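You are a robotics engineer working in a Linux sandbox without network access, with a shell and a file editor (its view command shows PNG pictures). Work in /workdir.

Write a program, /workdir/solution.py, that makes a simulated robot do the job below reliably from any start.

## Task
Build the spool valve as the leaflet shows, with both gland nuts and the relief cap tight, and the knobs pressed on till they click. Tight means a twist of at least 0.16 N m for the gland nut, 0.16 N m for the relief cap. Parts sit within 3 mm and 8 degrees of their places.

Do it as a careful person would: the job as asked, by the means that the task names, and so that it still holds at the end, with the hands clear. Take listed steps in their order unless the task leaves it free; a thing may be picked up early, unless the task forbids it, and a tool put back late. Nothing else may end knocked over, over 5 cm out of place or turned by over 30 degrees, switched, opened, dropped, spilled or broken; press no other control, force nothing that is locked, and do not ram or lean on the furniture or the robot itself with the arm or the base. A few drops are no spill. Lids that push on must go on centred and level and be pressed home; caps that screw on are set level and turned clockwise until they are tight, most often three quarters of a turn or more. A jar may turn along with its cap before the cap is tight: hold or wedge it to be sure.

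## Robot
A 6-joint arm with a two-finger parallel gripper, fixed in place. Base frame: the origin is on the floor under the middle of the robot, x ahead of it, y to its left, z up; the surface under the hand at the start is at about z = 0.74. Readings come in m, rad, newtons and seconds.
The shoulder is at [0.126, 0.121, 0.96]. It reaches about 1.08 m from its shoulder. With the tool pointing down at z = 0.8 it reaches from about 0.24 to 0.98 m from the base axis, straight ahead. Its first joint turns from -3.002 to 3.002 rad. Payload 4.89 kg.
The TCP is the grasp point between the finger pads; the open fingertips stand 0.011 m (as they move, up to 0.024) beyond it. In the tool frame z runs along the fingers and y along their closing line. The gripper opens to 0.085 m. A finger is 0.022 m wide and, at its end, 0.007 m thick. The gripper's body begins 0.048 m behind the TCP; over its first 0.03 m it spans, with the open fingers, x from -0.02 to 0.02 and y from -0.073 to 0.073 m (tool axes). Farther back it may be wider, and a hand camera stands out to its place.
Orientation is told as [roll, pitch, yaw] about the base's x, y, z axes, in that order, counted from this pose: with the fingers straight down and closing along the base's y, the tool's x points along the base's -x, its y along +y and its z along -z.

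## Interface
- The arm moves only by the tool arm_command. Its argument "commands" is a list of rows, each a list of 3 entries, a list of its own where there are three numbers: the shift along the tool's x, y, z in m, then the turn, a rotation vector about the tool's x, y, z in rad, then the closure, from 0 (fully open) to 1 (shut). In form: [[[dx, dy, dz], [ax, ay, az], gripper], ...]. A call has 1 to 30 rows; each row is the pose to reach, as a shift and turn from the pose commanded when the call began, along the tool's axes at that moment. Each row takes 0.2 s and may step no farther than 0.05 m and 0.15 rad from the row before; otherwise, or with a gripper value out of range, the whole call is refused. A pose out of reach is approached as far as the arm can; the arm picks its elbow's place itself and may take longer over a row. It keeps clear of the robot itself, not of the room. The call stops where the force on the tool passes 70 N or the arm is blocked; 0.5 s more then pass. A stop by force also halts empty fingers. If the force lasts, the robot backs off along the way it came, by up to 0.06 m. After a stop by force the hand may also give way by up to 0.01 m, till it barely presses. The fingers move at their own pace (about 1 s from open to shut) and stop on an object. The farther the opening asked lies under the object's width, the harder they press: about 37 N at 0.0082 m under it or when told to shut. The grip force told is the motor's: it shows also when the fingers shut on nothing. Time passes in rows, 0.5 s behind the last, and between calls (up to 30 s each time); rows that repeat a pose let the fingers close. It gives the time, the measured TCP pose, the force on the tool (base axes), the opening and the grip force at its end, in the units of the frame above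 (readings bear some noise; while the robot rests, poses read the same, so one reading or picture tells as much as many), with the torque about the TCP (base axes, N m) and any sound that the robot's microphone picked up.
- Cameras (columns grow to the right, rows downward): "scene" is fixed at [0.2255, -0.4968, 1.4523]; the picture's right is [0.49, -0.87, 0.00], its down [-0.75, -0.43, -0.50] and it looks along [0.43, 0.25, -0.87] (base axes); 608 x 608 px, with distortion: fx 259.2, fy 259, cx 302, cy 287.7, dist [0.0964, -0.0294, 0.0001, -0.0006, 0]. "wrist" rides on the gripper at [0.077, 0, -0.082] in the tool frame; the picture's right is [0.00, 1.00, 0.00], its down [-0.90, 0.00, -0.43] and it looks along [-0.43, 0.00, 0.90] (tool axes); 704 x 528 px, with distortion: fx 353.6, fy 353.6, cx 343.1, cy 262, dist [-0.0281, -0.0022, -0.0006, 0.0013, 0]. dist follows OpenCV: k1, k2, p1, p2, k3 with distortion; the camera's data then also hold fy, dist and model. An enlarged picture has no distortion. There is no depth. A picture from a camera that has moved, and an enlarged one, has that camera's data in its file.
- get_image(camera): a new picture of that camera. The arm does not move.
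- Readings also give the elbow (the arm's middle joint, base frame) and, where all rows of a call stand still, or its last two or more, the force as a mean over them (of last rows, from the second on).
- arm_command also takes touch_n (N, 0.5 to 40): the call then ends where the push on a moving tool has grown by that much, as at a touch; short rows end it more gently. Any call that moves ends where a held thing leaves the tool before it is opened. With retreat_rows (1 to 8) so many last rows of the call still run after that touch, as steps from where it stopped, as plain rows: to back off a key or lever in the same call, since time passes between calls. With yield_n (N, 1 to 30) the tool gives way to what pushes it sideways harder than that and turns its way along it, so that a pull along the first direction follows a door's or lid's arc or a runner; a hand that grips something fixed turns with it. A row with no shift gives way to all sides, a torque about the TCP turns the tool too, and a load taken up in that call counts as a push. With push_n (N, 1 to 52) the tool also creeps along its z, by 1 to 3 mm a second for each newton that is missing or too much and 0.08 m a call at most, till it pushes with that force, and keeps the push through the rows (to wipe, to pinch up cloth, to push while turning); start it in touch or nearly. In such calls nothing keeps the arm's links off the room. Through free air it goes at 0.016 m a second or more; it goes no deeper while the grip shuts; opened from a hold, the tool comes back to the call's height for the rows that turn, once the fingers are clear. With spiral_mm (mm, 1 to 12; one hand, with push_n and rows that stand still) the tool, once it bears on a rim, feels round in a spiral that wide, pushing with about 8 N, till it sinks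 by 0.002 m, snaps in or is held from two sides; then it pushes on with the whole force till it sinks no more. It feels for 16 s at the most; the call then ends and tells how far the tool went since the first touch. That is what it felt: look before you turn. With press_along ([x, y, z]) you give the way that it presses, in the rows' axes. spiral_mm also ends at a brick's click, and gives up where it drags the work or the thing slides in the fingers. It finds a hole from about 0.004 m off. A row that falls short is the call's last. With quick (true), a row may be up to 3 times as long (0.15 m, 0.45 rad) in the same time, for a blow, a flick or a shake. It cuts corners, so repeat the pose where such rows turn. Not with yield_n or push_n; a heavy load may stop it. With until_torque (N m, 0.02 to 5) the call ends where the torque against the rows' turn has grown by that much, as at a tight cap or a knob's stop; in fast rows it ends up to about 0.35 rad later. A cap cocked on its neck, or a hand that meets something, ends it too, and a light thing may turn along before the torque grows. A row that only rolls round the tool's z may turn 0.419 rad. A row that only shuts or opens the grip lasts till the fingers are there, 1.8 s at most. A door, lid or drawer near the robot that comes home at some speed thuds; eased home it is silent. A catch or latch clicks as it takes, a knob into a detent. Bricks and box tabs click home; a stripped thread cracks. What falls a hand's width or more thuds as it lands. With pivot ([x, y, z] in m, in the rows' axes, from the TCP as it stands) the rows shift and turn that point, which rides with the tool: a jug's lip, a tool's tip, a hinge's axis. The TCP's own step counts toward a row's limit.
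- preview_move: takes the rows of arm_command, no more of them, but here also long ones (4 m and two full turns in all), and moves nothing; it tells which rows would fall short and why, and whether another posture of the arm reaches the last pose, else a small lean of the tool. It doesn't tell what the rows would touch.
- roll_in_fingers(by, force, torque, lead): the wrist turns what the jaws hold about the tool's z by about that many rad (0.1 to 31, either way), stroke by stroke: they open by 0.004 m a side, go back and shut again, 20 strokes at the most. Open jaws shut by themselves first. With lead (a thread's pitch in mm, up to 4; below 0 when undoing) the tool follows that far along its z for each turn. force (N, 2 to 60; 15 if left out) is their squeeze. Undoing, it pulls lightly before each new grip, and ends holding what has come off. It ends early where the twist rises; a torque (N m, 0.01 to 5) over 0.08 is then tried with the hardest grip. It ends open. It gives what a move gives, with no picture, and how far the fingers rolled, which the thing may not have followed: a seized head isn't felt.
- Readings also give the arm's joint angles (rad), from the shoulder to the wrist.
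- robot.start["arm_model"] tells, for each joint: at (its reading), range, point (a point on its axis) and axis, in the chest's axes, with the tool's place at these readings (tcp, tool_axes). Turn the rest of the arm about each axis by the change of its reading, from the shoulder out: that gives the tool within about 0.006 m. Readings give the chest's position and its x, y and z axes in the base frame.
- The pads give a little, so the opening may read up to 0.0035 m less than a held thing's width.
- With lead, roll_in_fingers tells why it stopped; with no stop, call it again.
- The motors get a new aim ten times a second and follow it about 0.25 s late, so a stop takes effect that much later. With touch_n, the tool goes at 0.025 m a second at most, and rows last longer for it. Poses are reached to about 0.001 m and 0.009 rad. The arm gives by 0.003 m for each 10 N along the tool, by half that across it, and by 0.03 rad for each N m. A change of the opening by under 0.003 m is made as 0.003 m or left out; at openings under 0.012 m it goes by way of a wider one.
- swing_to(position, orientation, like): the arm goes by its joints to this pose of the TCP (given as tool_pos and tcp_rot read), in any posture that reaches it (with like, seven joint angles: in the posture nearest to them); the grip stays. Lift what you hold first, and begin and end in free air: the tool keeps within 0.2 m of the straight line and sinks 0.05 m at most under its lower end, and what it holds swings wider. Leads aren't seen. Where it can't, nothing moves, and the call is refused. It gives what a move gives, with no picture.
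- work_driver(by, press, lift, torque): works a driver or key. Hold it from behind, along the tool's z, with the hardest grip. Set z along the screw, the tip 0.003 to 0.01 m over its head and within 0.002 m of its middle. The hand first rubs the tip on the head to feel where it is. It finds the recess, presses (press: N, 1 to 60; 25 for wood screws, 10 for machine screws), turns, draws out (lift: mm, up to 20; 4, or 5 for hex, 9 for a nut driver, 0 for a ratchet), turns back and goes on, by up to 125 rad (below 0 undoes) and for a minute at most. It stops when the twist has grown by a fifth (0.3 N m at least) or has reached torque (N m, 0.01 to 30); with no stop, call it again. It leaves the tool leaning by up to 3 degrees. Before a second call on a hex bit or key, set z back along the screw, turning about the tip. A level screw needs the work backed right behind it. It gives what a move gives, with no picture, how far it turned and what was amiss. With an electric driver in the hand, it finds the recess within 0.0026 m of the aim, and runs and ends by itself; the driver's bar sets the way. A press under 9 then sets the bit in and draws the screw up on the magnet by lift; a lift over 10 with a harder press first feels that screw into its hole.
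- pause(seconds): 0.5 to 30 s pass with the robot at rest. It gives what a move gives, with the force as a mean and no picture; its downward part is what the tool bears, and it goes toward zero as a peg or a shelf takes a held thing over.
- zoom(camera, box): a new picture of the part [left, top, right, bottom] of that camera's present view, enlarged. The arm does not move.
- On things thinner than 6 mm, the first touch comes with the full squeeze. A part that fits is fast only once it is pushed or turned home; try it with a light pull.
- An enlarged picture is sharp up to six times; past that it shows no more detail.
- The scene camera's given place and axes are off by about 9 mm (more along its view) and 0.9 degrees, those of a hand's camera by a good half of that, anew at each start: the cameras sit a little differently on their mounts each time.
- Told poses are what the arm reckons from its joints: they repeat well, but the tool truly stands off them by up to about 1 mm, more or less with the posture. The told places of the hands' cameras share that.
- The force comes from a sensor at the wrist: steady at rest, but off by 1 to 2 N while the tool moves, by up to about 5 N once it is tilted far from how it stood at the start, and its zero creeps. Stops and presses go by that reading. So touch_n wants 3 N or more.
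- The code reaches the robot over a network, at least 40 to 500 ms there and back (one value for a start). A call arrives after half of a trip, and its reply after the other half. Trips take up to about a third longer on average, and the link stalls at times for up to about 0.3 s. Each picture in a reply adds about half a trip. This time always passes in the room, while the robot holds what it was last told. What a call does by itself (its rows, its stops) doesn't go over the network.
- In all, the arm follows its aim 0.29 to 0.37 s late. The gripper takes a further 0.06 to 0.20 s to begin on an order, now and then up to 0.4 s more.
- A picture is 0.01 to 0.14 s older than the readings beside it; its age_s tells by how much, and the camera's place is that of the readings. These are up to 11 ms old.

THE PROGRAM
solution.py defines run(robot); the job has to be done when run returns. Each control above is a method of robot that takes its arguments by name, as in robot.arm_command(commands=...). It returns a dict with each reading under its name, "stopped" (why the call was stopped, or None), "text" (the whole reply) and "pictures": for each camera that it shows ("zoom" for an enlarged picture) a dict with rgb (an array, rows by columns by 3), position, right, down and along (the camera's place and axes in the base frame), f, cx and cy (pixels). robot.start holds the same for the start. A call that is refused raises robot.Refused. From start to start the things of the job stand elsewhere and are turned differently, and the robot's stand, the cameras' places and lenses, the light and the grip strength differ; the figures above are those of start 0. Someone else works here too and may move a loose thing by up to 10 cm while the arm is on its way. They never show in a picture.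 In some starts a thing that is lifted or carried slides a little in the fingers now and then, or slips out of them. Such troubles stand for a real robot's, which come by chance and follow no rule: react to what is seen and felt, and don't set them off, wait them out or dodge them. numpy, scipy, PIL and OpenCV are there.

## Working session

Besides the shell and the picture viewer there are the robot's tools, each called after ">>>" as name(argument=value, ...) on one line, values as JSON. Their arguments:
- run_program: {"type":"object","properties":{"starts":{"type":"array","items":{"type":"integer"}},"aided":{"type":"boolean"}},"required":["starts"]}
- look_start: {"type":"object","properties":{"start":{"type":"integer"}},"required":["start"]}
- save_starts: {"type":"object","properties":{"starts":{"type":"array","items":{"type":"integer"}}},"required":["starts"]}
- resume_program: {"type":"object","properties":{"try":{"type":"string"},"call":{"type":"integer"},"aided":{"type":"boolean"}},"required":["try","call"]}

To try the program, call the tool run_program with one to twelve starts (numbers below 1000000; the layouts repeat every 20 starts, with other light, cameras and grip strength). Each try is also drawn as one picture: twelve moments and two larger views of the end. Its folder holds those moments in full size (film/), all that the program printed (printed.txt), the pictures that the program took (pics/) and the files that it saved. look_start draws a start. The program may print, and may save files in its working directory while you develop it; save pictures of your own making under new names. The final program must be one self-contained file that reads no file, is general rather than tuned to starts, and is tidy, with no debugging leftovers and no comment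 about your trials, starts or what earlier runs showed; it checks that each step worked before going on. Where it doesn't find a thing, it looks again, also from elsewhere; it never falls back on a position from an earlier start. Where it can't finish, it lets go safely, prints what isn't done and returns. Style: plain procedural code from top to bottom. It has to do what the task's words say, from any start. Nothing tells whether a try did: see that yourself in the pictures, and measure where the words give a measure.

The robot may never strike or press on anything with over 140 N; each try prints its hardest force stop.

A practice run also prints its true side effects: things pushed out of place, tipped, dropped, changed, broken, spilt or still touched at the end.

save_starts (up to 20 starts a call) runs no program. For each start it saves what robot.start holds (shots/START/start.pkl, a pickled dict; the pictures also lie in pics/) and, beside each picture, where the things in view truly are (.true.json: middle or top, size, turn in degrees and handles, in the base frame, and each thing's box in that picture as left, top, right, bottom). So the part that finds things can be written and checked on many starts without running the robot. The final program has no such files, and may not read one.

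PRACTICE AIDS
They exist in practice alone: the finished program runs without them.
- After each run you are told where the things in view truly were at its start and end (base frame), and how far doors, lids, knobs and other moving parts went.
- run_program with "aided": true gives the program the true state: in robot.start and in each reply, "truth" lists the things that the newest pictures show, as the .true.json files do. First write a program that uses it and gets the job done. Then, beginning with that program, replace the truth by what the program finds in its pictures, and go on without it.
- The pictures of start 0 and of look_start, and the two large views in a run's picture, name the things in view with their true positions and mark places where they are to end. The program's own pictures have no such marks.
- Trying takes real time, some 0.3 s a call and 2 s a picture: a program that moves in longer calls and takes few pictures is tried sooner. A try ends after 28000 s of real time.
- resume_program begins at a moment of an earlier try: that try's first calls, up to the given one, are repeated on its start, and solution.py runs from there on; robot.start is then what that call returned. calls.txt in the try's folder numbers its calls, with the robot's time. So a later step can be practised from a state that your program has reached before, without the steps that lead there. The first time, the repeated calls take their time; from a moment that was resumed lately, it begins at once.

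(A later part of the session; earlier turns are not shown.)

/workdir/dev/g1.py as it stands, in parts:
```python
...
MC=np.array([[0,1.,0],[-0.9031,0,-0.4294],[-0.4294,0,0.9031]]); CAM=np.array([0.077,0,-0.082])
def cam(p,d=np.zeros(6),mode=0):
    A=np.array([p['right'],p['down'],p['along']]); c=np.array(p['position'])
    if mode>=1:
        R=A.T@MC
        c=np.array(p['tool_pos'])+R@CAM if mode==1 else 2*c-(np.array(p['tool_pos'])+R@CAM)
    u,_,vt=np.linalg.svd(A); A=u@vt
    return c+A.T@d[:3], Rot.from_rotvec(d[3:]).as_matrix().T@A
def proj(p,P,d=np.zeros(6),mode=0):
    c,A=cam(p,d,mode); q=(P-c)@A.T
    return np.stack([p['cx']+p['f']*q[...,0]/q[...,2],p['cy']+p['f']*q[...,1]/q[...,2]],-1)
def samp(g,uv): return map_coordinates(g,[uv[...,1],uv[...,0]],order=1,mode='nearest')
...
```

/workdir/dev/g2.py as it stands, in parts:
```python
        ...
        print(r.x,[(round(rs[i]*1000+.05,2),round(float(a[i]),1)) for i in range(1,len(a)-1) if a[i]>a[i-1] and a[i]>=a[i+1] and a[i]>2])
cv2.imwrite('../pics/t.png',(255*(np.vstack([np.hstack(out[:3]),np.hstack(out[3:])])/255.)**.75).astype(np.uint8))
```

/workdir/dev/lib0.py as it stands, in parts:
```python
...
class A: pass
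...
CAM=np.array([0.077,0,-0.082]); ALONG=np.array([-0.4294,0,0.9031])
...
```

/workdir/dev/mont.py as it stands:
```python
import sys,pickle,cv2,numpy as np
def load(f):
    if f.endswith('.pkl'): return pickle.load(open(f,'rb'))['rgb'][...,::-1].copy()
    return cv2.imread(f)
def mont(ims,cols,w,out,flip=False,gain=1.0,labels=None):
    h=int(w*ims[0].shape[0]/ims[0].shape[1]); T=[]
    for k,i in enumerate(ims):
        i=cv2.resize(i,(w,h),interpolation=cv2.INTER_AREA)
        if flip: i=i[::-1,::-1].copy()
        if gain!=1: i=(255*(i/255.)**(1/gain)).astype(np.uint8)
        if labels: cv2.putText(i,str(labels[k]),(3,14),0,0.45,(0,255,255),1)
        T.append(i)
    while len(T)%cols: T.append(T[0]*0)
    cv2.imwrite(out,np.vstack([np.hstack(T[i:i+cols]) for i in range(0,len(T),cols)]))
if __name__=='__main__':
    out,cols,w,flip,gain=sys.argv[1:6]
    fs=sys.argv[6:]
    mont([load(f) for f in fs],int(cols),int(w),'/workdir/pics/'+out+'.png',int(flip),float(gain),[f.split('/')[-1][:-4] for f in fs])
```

>>> resume_program(try="006_start0", call=29, aided=true)

```text
start 0: the program ran to its end; ended at 515 s after 300 calls; force stops 0; side effects: none; picture: runs/014_start0/film.png
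truly, at the start (base frame, m): valve sleeve middle [0.712, -0.147, 0.768], turned 147.0 degrees; spool spring middle [0.615, -0.294, 0.751], turned -78.0 degrees; stemmed spool middle [0.764, -0.209, 0.779], turned 173.0 degrees; valve sleeve middle [0.735, -0.523, 0.768], turned 73.0 degrees; spool spring middle [0.981, -0.288, 0.751], turned -180.0 degrees; stemmed spool middle [0.837, -0.43, 0.779], turned -155.0 degrees; steel ball middle [0.362, -0.421, 0.748], turned -17.0 degrees; relief spring middle [0.707, -0.255, 0.75], turned 48.0 degrees; bronze plunger middle [0.6, -0.58, 0.748], turned -101.0 degrees; gland nut middle [0.403, -0.639, 0.747], turned 167.0 degrees; spool knob middle [0.487, -0.713, 0.753], turned 175.0 degrees; gland nut middle [0.33, -0.545, 0.747], turned 49.0 degrees; spool knob middle [0.278, -0.635, 0.753], turned 115.0 degrees; relief cap middle [0.526, -0.393, 0.752], turned -85.0 degrees
truly, at the end (base frame, m): stemmed spool middle [0.731, -0.351, 0.823], turned -97.0 degrees; valve sleeve middle [0.735, -0.523, 0.768], turned 73.0 degrees; stemmed spool middle [0.837, -0.43, 0.779], turned -155.0 degrees; gland nut middle [0.731, -0.351, 0.818], turned -103.0 degrees; spool knob middle [0.731, -0.351, 0.864], turned -99.0 degrees; gland nut middle [0.33, -0.545, 0.747], turned 49.0 degrees; spool knob middle [0.278, -0.635, 0.753], turned 115.0 degrees; relief cap middle [0.634, -0.447, 0.822], turned 5.0 degrees; relief board middle [0.511, -0.556, 0.746], turned -135.0 degrees; leaflet middle [0.924, -0.561, 0.873], turned -139.0 degrees; spool board middle [0.888, -0.244, 0.746], turned -135.0 degrees
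94] [0.0, 0.0, 0.784] F [-0.9, 0.2, 0.8] T [0.03, -0.06, 0.01] gap 0.0156 27.4 stopped in row 4: the force on the tool changed 
spiral 375.2 [0.6347, -0.4473, 0.8415] [0.007, 0.005, 0.783] F [-0.5, 0.5, 1.9] T [-0.06, -0.08, 0.01] gap 0.0156 27.4 stopped in row 2: it sank and bears again, or is
      {'the tool went since the first touch': [-0.0002, 0.0001, -0.0079]}
    {'name': 'bronze plunger', 'centre': [0.634, -0.447, 0.816], 'size': [0.016, 0.016, 0.016], 'yaw': -12.0, 'tilt': 1, 'foot_top_z': [0.808, 0.824]}
  far err [-0.2 -0.6 -0.7 -2.8  2.8  2. ]
  err [0.4 0.5 0.1 0.  0.  1. ]
gripped 390.4 [0.5263, -0.3925, 0.7729] [0.0, 0.0, -0.784] F [-0.8, -0.4, 0.8] T [0.03, -0.09, 0.0] gap 0.0316 30.1 
  err [ 0.6 -0.2 -0.4 -1.4  1.4 -5.8]
above 399.3 [0.6362, -0.4481, 0.8602] [0.0, 0.002, 0.78] F [-0.3, -0.3, 0.2] T [0.04, -0.08, 0.02] gap 0.0316 30.1 
down 401.2 [0.6356, -0.4481, 0.8497] [0.002, 0.002, 0.78] F [-0.9, -0.3, 0.5] T [0.09, -0.03, 0.0] gap 0.0316 29.9 stopped in row 6: the force on the tool changed 
spiral 404.6 [0.6343, -0.4473, 0.8478] [-0.003, -0.002, 0.777] F [-0.5, 0.0, 0.9] T [0.0, -0.03, 0.0] gap 0.0316 30.2 stopped in row 2: it sank and bears again, or is
      {'the tool went since the first touch': [-0.0004, 0.0001, -0.0005]}
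    {'name': 'relief cap', 'centre': [0.634, -0.447, 0.827], 'size': [0.032, 0.032, 0.024], 'yaw': 5.0, 'tilt': 0, 'foot_top_z': [0.815, 0.839]}
turn 0.8 406.4 [0.6345, -0.4474, 0.8476] [-0.004, 0.0, -0.016] F [-0.1, -0.1, 2.8] T [0.0, 0.0, 0.04] gap 0.0316 30.5 
turn 2.4 414.0 [0.6342, -0.4473, 0.8462] [0.003, 0.002, -0.019] F [-0.2, 0.1, 2.9] T [0.0, -0.04, 0.03] gap 0.032 36.0 
2 0.8455 [-0.7, -0.1, 0.3] 0.02
3 0.8453 [-0.4, -0.9, 0.5] 0.03
4 0.8451 [-0.1, -0.4, 0.5] 0.01
5 0.8447 [-0.1, -0.3, 3.0] 0.03
6 0.8443 [-0.2, -0.6, 0.5] 0.04
7 0.8437 [0.1, -0.6, 0.9] 0.03
8 0.8436 [-0.3, -0.1, 0.4] 0.01
9 0.8428 [-0.2, -0.3, 0.7] 0.02
10 0.8427 [-0.3, -0.4, 0.5] 0.01
11 0.8419 [-0.2, -0.7, 0.5] 0.05
turn 20.0 497.0 [0.6344, -0.4475, 0.8421] [0.001, -0.002, 1.398] F [-0.6, -0.5, 0.0] T [0.07, -0.08, -0.18] gap 0.032 29.7 stopped in row 3: the torque grew by the amount 
[(1.384, 0.19), (1.354, 0.21), (1.326, 0.24), (1.299, 0.24), (1.269, 0.27), (1.241, 0.28), (1.206, 0.29), (1.18, 0.3), (1.145, 0.32), (1.117, 0.31), (1.091, 0.32), (1.059, 0.31), (1.026, 0.34), (0.999, 0.3)]
    {'name': 'relief cap', 'centre': [0.634, -0.447, 0.822], 'size': [0.032, 0.032, 0.024], 'yaw': 5.0, 'tilt': 0, 'foot_top_z': [0.81, 0.835]}
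```

```bash
cd /workdir; grep -v "err\|gripped\|above" runs/014_start0/printed.txt | sed 's/\[[-0-9., ]*\] F/F/' | cut -c1-260 | head -64
```

```text
LOST
down 89.2 [0.7296, -0.3511, 0.8437] F [-0.3, -0.2, 0.3] T [0.02, -0.04, 0.0] gap 0.0184 33.0 
down 115.7 [0.7303, -0.3513, 0.8623] F [-0.6, 0.1, 2.8] T [0.01, -0.07, 0.02] gap 0.012 30.6 
down 144.4 [0.7303, -0.3513, 0.8404] F [0.1, 0.1, -1.1] T [-0.03, -0.05, 0.02] gap 0.042 30.4 stopped in row 18: the force on the tool changed
    {'name': 'gland nut', 'centre': [0.731, -0.351, 0.822], 'size': [0.042, 0.042, 0.015], 'yaw': -103.0, 'tilt': 0, 'foot_top_z': [0.815, 0.83]}
turn 0.8 146.2 [0.7303, -0.3512, 0.8402] F [-1.0, 0.9, 3.0] T [-0.26, -0.08, 0.04] gap 0.042 31.2 
turn 2.4 153.7 [0.7301, -0.3512, 0.839] F [-0.4, 0.4, 0.5] T [-0.05, -0.04, 0.03] gap 0.042 29.4 
2 0.8387 [3.2, 0.9, 0.7] 0.05
3 0.8382 [-0.2, 0.2, 0.6] 0.04
4 0.8379 [2.9, 0.9, 0.5] 0.04
5 0.8372 [0.2, 0.0, 0.6] 0.04
6 0.8371 [-0.3, -0.1, 0.2] 0.05
7 0.8368 [3.0, 1.0, 0.5] 0.04
8 0.8366 [-0.4, 0.7, 0.9] 0.04
9 0.8362 [3.0, 0.7, 2.8] 0.03
10 0.8357 [-0.4, 0.3, 0.6] 0.03
11 0.8353 [2.9, 1.3, 2.3] 0.07
turn 20.0 234.6 [0.7303, -0.3514, 0.8352] F [-0.3, -0.1, 0.0] T [0.04, -0.11, -0.24] gap 0.0416 30.3 stopped in row 3: the torque grew by the amount 
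[(1.396, 0.24), (1.368, 0.26), (1.341, 0.28), (1.307, 0.31), (1.281, 0.31), (1.246, 0.31), (1.22, 0.3), (1.196, 0.42), (1.166, 0.53), (1.142, 0.61), (1.1, 0.45), (1.077, 0.42), (1.035, 0.25), (1.009, 0.25)]
    {'name': 'gland nut', 'centre': [0.731, -0.351, 0.818], 'size': [0.042, 0.042, 0.015], 'yaw': -103.0, 'tilt': 0, 'foot_top_z': [0.81, 0.825]}
    {'name': 'stemmed spool', 'centre': [0.73, -0.351, 0.823], 'size': [0.02, 0.02, 0.079], 'yaw': -97.0, 'tilt': 0, 'foot_top_z': [0.784, 0.863]}
down 275.4 [0.7308, -0.3515, 0.8846] F [-0.2, -0.1, 1.0] T [-0.01, -0.02, 0.02] gap 0.0256 32.5 stopped in row 8: the force on the tool changed 
    {'name': 'spool knob', 'centre': [0.731, -0.351, 0.865], 'size': [0.026, 0.026, 0.026], 'yaw': -99.0, 'tilt': 0, 'foot_top_z': [0.852, 0.879]}
push 276.6 [0.7308, -0.3515, 0.8846] F [-0.3, -0.1, 3.3] T [-0.01, -0.04, 0.02] gap 0.0256 32.4 
push 277.7 [0.7308, -0.3516, 0.8845] F [-0.8, 0.3, 7.1] T [-0.02, -0.02, 0.02] gap 0.0256 32.5 
push 278.8 [0.7309, -0.3517, 0.8845] F [-1.3, 0.5, 9.2] T [0.01, -0.03, 0.02] gap 0.0256 32.0 
push 279.8 [0.731, -0.3519, 0.8845] F [-1.7, 1.0, 12.6] T [-0.01, 0.0, 0.01] gap 0.0256 32.5 
push 280.9 [0.7308, -0.3516, 0.8845] F [-1.1, -0.3, 14.6] T [-0.02, -0.03, 0.01] gap 0.0256 32.0 
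push 281.9 [0.7311, -0.3519, 0.8844] F [-2.2, 1.7, 18.3] T [0.01, 0.04, 0.01] gap 0.0256 32.7 
push 282.9 [0.7307, -0.3518, 0.8844] F [-0.1, 0.8, 20.5] T [0.02, -0.07, 0.01] gap 0.0256 32.6 
push 283.9 [0.7307, -0.3518, 0.8844] F [-1.8, 0.5, 24.2] T [-0.01, -0.01, 0.0] gap 0.0256 32.5 
push 284.9 [0.7308, -0.3518, 0.8843] F [-2.5, 0.8, 26.1] T [0.0, -0.01, 0.0] gap 0.0256 32.4 
push 285.9 [0.7308, -0.3518, 0.8843] F [-2.7, 1.4, 30.0] T [0.0, 0.07, 0.0] gap 0.0256 32.3 
push 287.0 [0.7309, -0.3518, 0.8842] F [-3.1, 1.3, 31.6] T [0.04, 0.05, 0.0] gap 0.0256 32.4 
push 288.0 [0.7305, -0.3518, 0.883] F [-4.1, 1.8, 34.1] T [0.07, 0.05, 0.0] gap 0.0256 32.1 
      {'heard': 'snap'}
    {'name': 'spool knob', 'centre': [0.731, -0.351, 0.864], 'size': [0.026, 0.026, 0.026], 'yaw': -99.0, 'tilt': 0, 'foot_top_z': [0.851, 0.877]}
    {'name': 'stemmed spool', 'centre': [0.731, -0.351, 0.823], 'size': [0.02, 0.02, 0.079], 'yaw': -97.0, 'tilt': 0, 'foot_top_z': [0.784, 0.863]}
down 315.5 [0.6354, -0.4485, 0.843] F [-0.1, 0.1, 0.8] T [-0.02, -0.01, 0.01] gap 0.016 29.5 
    {'name': 'steel ball', 'centre': [0.634, -0.448, 0.782], 'size': [0.016, 0.016, 0.016], 'yaw': 81.0, 'tilt': 68, 'foot_top_z': [0.769, 0.795]}
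down 341.3 [0.6358, -0.4479, 0.8531] F [-0.2, -0.6, 1.3] T [0.06, -0.07, 0.02] gap 0.0156 28.9 stopped in row 3: the force on the tool changed 
spiral 345.9 [0.6348, -0.4476, 0.8414] F [-0.5, -0.4, 1.2] T [0.01, -0.09, 0.02] gap 0.0156 29.0 stopped in row 2: it sank and bears again, or is
      {'the tool went since the first touch': [-0.0009, 0.0004, -0.0119]}
    {'name': 'relief spring', 'centre': [0.635, -0.448, 0.798], 'size': [0.016, 0.016, 0.02], 'yaw': 139.0, 'tilt': 0, 'foot_top_z': [0.788, 0.808]}
down 371.7 [0.635, -0.4476, 0.8494] F [-0.9, 0.2, 0.8] T [0.03, -0.06, 0.01] gap 0.0156 27.4 stopped in row 4: the force on the tool changed 
spiral 375.2 [0.6347, -0.4473, 0.8415] F [-0.5, 0.5, 1.9] T [-0.06, -0.08, 0.01] gap 0.0156 27.4 stopped in row 2: it sank and bears again, or is
      {'the tool went since the first touch': [-0.0002, 0.0001, -0.0079]}
    {'name': 'bronze plunger', 'centre': [0.634, -0.447, 0.816], 'size': [0.016, 0.016, 0.016], 'yaw': -12.0, 'tilt': 1, 'foot_top_z': [0.808, 0.824]}
down 401.2 [0.6356, -0.4481, 0.8497] F [-0.9, -0.3, 0.5] T [0.09, -0.03, 0.0] gap 0.0316 29.9 stopped in row 6: the force on the tool changed 
spiral 404.6 [0.6343, -0.4473, 0.8478] F [-0.5, 0.0, 0.9] T [0.0, -0.03, 0.0] gap 0.0316 30.2 stopped in row 2: it sank and bears again, or is
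      {'the tool went since the first touch': [-0.0004, 0.0001, -0.0005]}
    {'name': 'relief cap', 'centre': [0.634, -0.447, 0.827], 'size': [0.032, 0.032, 0.024], 'yaw': 5.0, 'tilt': 0, 'foot_top_z': [0.815, 0.839]}
turn 0.8 406.4 [0.6345, -0.4474, 0.8476] F [-0.1, -0.1, 2.8] T [0.0, 0.0, 0.04] gap 0.0316 30.5 
turn 2.4 414.0 [0.6342, -0.4473, 0.8462] F [-0.2, 0.1, 2.9] T [0.0, -0.04, 0.03] gap 0.032 36.0 
2 0.8455 [-0.7, -0.1, 0.3] 0.02
3 0.8453 [-0.4, -0.9, 0.5] 0.03
4 0.8451 [-0.1, -0.4, 0.5] 0.01
5 0.8447 [-0.1, -0.3, 3.0] 0.03
6 0.8443 [-0.2, -0.6, 0.5] 0.04
7 0.8437 [0.1, -0.6, 0.9] 0.03
8 0.8436 [-0.3, -0.1, 0.4] 0.01
9 0.8428 [-0.2, -0.3, 0.7] 0.02
10 0.8427 [-0.3, -0.4, 0.5] 0.01
11 0.8419 [-0.2, -0.7, 0.5] 0.05
```

```bash
cd /workdir/dev
python3 - <<'E'
from g1 import *
import glob,json
for f in sorted(glob.glob('../runs/004_start0/*.pkl'))+sorted(glob.glob('../runs/014_start0/[bk]?.pkl')):
    p=pickle.load(open(f,'rb')); A=np.array([p['right'],p['down'],p['along']]); R=A.T@MC
    print(f[-12:],p['tool_pos'],((np.array(p['tool_pos'])-(p['position']-R@CAM))*1000).round(1))
for s in range(20):
    d=pickle.load(open(f'../shots/{s}/start.pkl','rb')); p=d['pictures']['wrist'];A=np.array([p['right'],p['down'],p['along']]); R=A.T@MC
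    T=json.load(open(f'../shots/{s}/pics/000_scene.true.json'))['things']
    print(s,((np.array(d['tool_pos'])-(p['position']-R@CAM))*1000).round(1),[t['name'] for t in T if t['foot_top_z'][0]>0.745])
E
cd ..; python3 dev/mont.py t 4 400 0 1.4 runs/014_start0/[bk]?.pkl
```

```text
art0/blk.pkl [0.7378, -0.3982, 0.9225] [0.2 0.7 0.4]
blk_side.pkl [0.5759, -0.2845, 0.9004] [-0.5  1.  -0.3]
blk_top0.pkl [0.6649, -0.4743, 0.9227] [ 0.4  0.9 -0.6]
blk_top1.pkl [0.714, -0.4242, 0.9235] [-0.1  0.6  0.2]
blk_top2.pkl [0.7378, -0.3982, 0.9225] [0.2 0.6 0.4]
t0/side0.pkl [0.5535, -0.1149, 0.8793] [-0.5  0.5 -0. ]
t0/side1.pkl [0.47, -0.2245, 0.8621] [-0.6  0.8 -0.1]
0/side10.pkl [0.3956, -0.5798, 0.8645] [-0.4  1.1  0.1]
0/side13.pkl [0.3959, -0.297, 0.8612] [-0.6  0.8  0.4]
t0/side2.pkl [0.6086, -0.1659, 0.89] [-0.2  0.9  0.2]
t0/side6.pkl [0.4022, -0.2447, 0.8718] [-0.1  1.4  0.1]
t0/side7.pkl [0.5554, -0.2004, 0.8617] [-0.4  0.8  0.2]
t0/side8.pkl [0.4848, -0.4679, 0.859] [-0.2  1.1  0.2]
t0/side9.pkl [0.3172, -0.5028, 0.8569] [-0.2  1.6  0.1]
tart0/b0.pkl [0.3621, -0.4206, 0.9501] [-0.4  0.8  0.3]
tart0/b1.pkl [0.6351, -0.4481, 0.8825] [-0.5  1.   0. ]
tart0/b2.pkl [0.6346, -0.4475, 0.8811] [-0.3  0.7 -0.3]
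tart0/b3.pkl [0.6345, -0.4473, 0.8812] [-0.3  0.7  0.1]
tart0/b4.pkl [0.6342, -0.4471, 0.9019] [-0.2  0.7  0.3]
tart0/k0.pkl [0.4871, -0.7119, 0.9501] [-0.1  1.1  0.2]
tart0/k1.pkl [0.7305, -0.3518, 0.883] [-0.   0.7  0.3]
0 [-0.1  1.1  0.2] []
1 [ 0.6 -0.1  0.1] []
2 [ 0.  -0.7  0.3] ['spool spring']
3 [-0.6  0.5  0.5] []
4 [-1.   0.2  0.1] ['bronze plunger']
5 [-0.5 -0.7  0.3] ['stemmed spool']
6 [-0.3 -1.2  0.6] []
7 [-0.7  0.8 -0. ] ['stemmed spool']
8 [0.3 0.8 0.5] []
9 [-1.  -0.   0.3] ['stemmed spool']
10 [ 2.  -0.7  0.9] []
11 [-0.1 -0.5  0.2] []
12 [-0.4 -0.5  0.5] []
13 [ 0.5 -0.4  0.3] []
14 [0.2 0.5 0.4] ['valve sleeve']
15 [ 0.4 -0.2  0.5] []
16 [ 0.1 -0.5  0.4] []
17 [-0.7 -0.2  0.3] []
18 [-0.1  0.3  0.6] []
19 [0.5 0.1 0. ] ['stemmed spool']
```

View /workdir/pics/t.png

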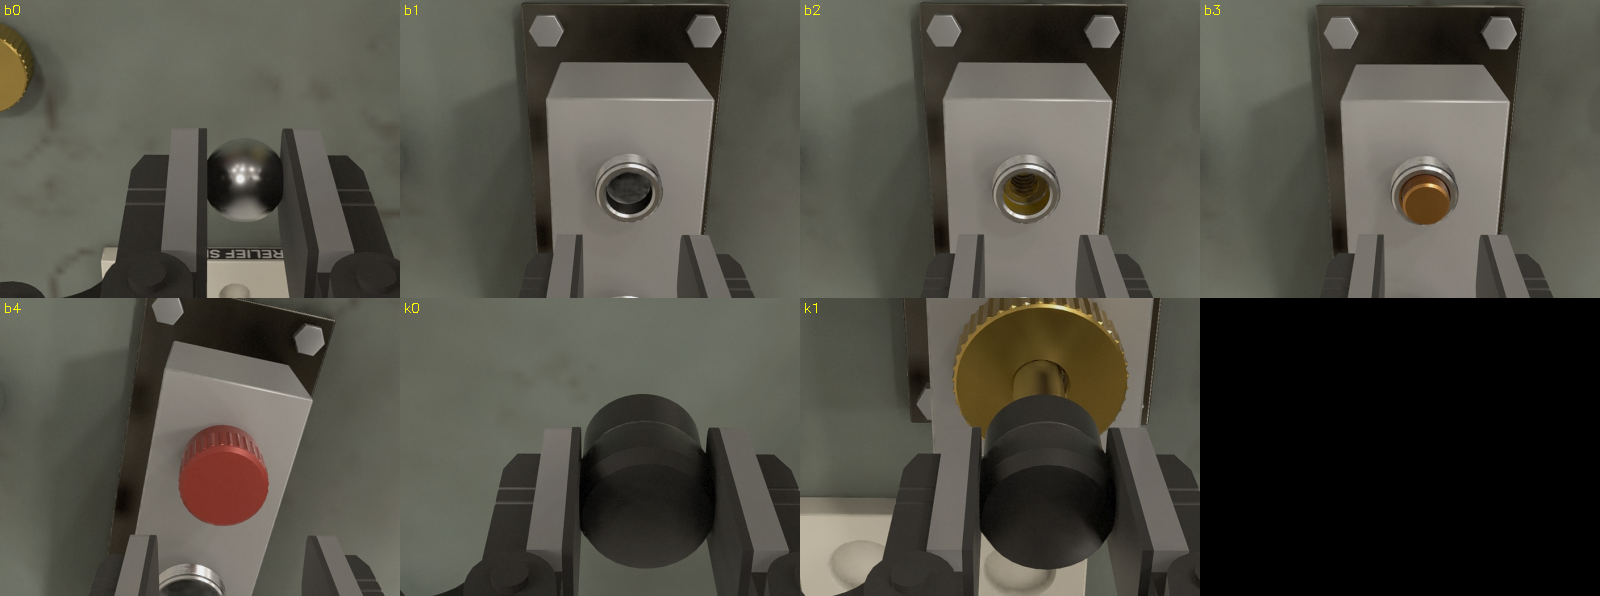

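```bash
cd /workdir/dev; cat > g4.py <<'E'
from g1 import *
import glob
V=[pickle.load(open(f,'rb')) for f in sorted(glob.glob('../runs/005_start0/v[0-9].pkl'))+sorted(glob.glob('../runs/004_start0/blk_[st]*.pkl'))]
d,N=pickle.load(open('cal0.pkl','rb'))
def field(p):
    g=cv2.GaussianBlur(np.log(p['rgb'].astype(np.float32)+25),(0,0),0.7)
    gx=cv2.Sobel(g,cv2.CV_32F,1,0,scale=1/8);gy=cv2.Sobel(g,cv2.CV_32F,0,1,scale=1/8)
    a=(gx*gx-gy*gy).mean(2); b=(2*gx*gy).mean(2); m=np.hypot(a,b)+1e-9; w=np.sqrt(m); w=w/(w+0.08)/m
    return a*w,b*w
Fs=[field(p) for p in V]
RIM=[[(8.3,-.9),(9.2,0),(10.8,0),(11.6,-.8)]]+[[(14.25,-.9),(15.15,0),(15.8,0),(16.6,-.8)]]*2
th=np.linspace(0,2*np.pi,90,endpoint=False); U=np.stack([np.cos(th),np.sin(th),0*th],-1); Tn=np.stack([-np.sin(th),np.cos(th),0*th],-1)
for it in range(3):
    obs=[]
    for i,(p,F) in enumerate(zip(V,Fs)):
        for k in range(3):
            uv=proj(p,N[k],d)
            if not(50<uv[0]<650 and 40<uv[1]<480) or i==10: continue
            c=np.r_[N[k][:2],N[k][2] if it else 0.8165]
            P=np.concatenate([c+U*r/1000+[0,0,z/1000] for r,z in RIM[k]]); T=np.tile(Tn,(4,1))
            u0=proj(p,P,d); t=proj(p,P+T*1e-4,d)-u0; a=2*np.arctan2(t[:,1],t[:,0]); ca,sa=-np.cos(a),-np.sin(a)
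            sc=lambda x:-(samp(F[0],u0+x)*ca+samp(F[1],u0+x)*sa).mean()
            px=p['f']/np.linalg.norm(p['position']-c)*0.002
            xs=np.linspace(-px,px,21); b=min((sc(np.array([x,y])),x,y) for x in xs for y in xs)
            r=minimize(sc,b[1:],method='Nelder-Mead',options=dict(xatol=0.01,initial_simplex=np.array(b[1:])+np.array([[0,0],[.5,0],[0,.5]])))
            obs.append((i,k,proj(p,c,d)+r.x))
    for fix in (0,1):
      for mode in (1,0):
        def necks(x): return np.array([[x[6]+k*x[9]*np.cos(x[8]),x[7]+k*x[9]*np.sin(x[8]),x[10]] for k in (-1,0,1)])
        def res(x): return np.concatenate([(proj(V[i],necks(x)[k],x[:6],mode)-uv)/V[i]['f']*np.linalg.norm(V[i]['position']-N[k])*1000 for i,k,uv in obs]+[fix*1e4*(x[9:]-[0.068,0.817])])
        r=least_squares(res,np.r_[d,N[1][:2],0.8,0.068,0.817],loss='soft_l1',f_scale=0.2,x_scale=1e-3)
        if it==2: print(fix,mode,'rms mm %.3f %.3f'%(np.sqrt(np.mean(r.fun**2)),np.median(abs(r.fun))),(r.x[:6]*1000).round(2),r.x[6:].round(5))
    d=r.x[:6];N=necks(r.x)
print(np.abs(r.fun).round(2))
pickle.dump((d,N),open('cal1.pkl','wb'))
E
python3 g4.py
```

```text
0 1 rms mm 0.541 0.135 [-7.89  2.47 -8.16 -3.11  3.43 -1.4 ] [ 0.68218 -0.39941  0.78407  0.0679   0.81659]
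0 0 rms mm 0.536 0.107 [-7.45  2.15 -9.34 -5.68  2.41 -4.12] [ 0.68217 -0.4001   0.7859   0.06789  0.81753]
1 1 rms mm 0.559 0.137 [-7.85  2.83 -8.71 -2.36  3.35 -1.93] [ 0.68217 -0.39941  0.78449  0.068    0.817  ]
1 0 rms mm 0.527 0.116 [-7.38  1.8  -9.29 -6.9   1.9  -3.47] [ 0.68214 -0.40007  0.78519  0.068    0.817  ]
[0.03 0.08 0.43 1.61 0.08 0.08 0.02 0.15 0.11 0.04 0.96 0.2  0.21 0.55
 0.16 0.38 0.12 0.39 0.07 0.01 0.42 1.46 0.12 0.2  0.07 0.02 0.01 0.16
 0.95 0.94 0.15 0.04 0.13 0.08 0.01 0.01 0.03 0.07 0.02 0.   0.22 0.08
 0.01 0.36 0.09 0.27 0.1  0.26 0.02 0.71 0.99 1.55 1.37 0.99 0.08 0.04
 0.22 1.69 0.23 0.05 0.07 0.05 0.2  0.04 0.19 0.03 0.   0.02]
```

```bash
cd /workdir/dev; cat > g5.py <<'E'
from g1 import *
d=np.array([-7.45,2.15,-9.34,-5.68,2.41,-4.12])/1000
T=pickle.load(open('../runs/004_start0/side0.pkl','rb'))
C={0:(0.712,-0.147),1:(0.615,-0.294),2:(0.764,-0.209),7:(0.707,-0.255),8:(0.6,-0.58),9:(0.403,-0.639),10:(0.487,-0.713),13:(0.526,-0.393)}
def pan(i,w,h,s=10):
    p=pickle.load(open(f'../runs/004_start0/side{i}.pkl','rb'))
    c=np.array([*C[i],0.7405]); e=cam(p,d)[0]; v=e-c; v[2]=0; v/=np.linalg.norm(v); u=np.array([-v[1],v[0],0])
    xs=np.arange(-w,w,1/s)/1000; zs=np.arange(h+8,-10,-1/s)/1000
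    P=c+xs[None,:,None]*u+zs[:,None,None]*np.array([0,0,1.])
    uv=proj(p,P,d).astype(np.float32)
    im=(255*(cv2.remap(p['rgb'][...,::-1],uv[...,0],uv[...,1],cv2.INTER_CUBIC)/255.)**.6).astype(np.uint8)
    for z in range(0,h+8,2):
        y=int((h+8-z)*s); cv2.line(im,(0,y),(14 if z%10==0 else 6,y),(0,255,255)); 
        if z%10==0: cv2.putText(im,str(z),(15,y+4),0,.4,(0,255,255))
    for x in range(-w+w%2,w,2): cv2.line(im,(int((x+w)*s),im.shape[0]),(int((x+w)*s),im.shape[0]-(14 if x%10==0 else 6)),(0,255,255))
    return im
a=np.hstack([pan(0,19,80),pan(2,16,80)])
b=np.vstack([np.hstack([pan(10,18,31),pan(13,21,31),pan(8,13,31)]),np.hstack([pan(9,26,31),pan(1,13,31),pan(7,13,31)])])
cv2.imwrite('../pics/t.png',np.hstack([a,b[:a.shape[0]]]))
E
python3 g5.py
```

```text
(no output)
```

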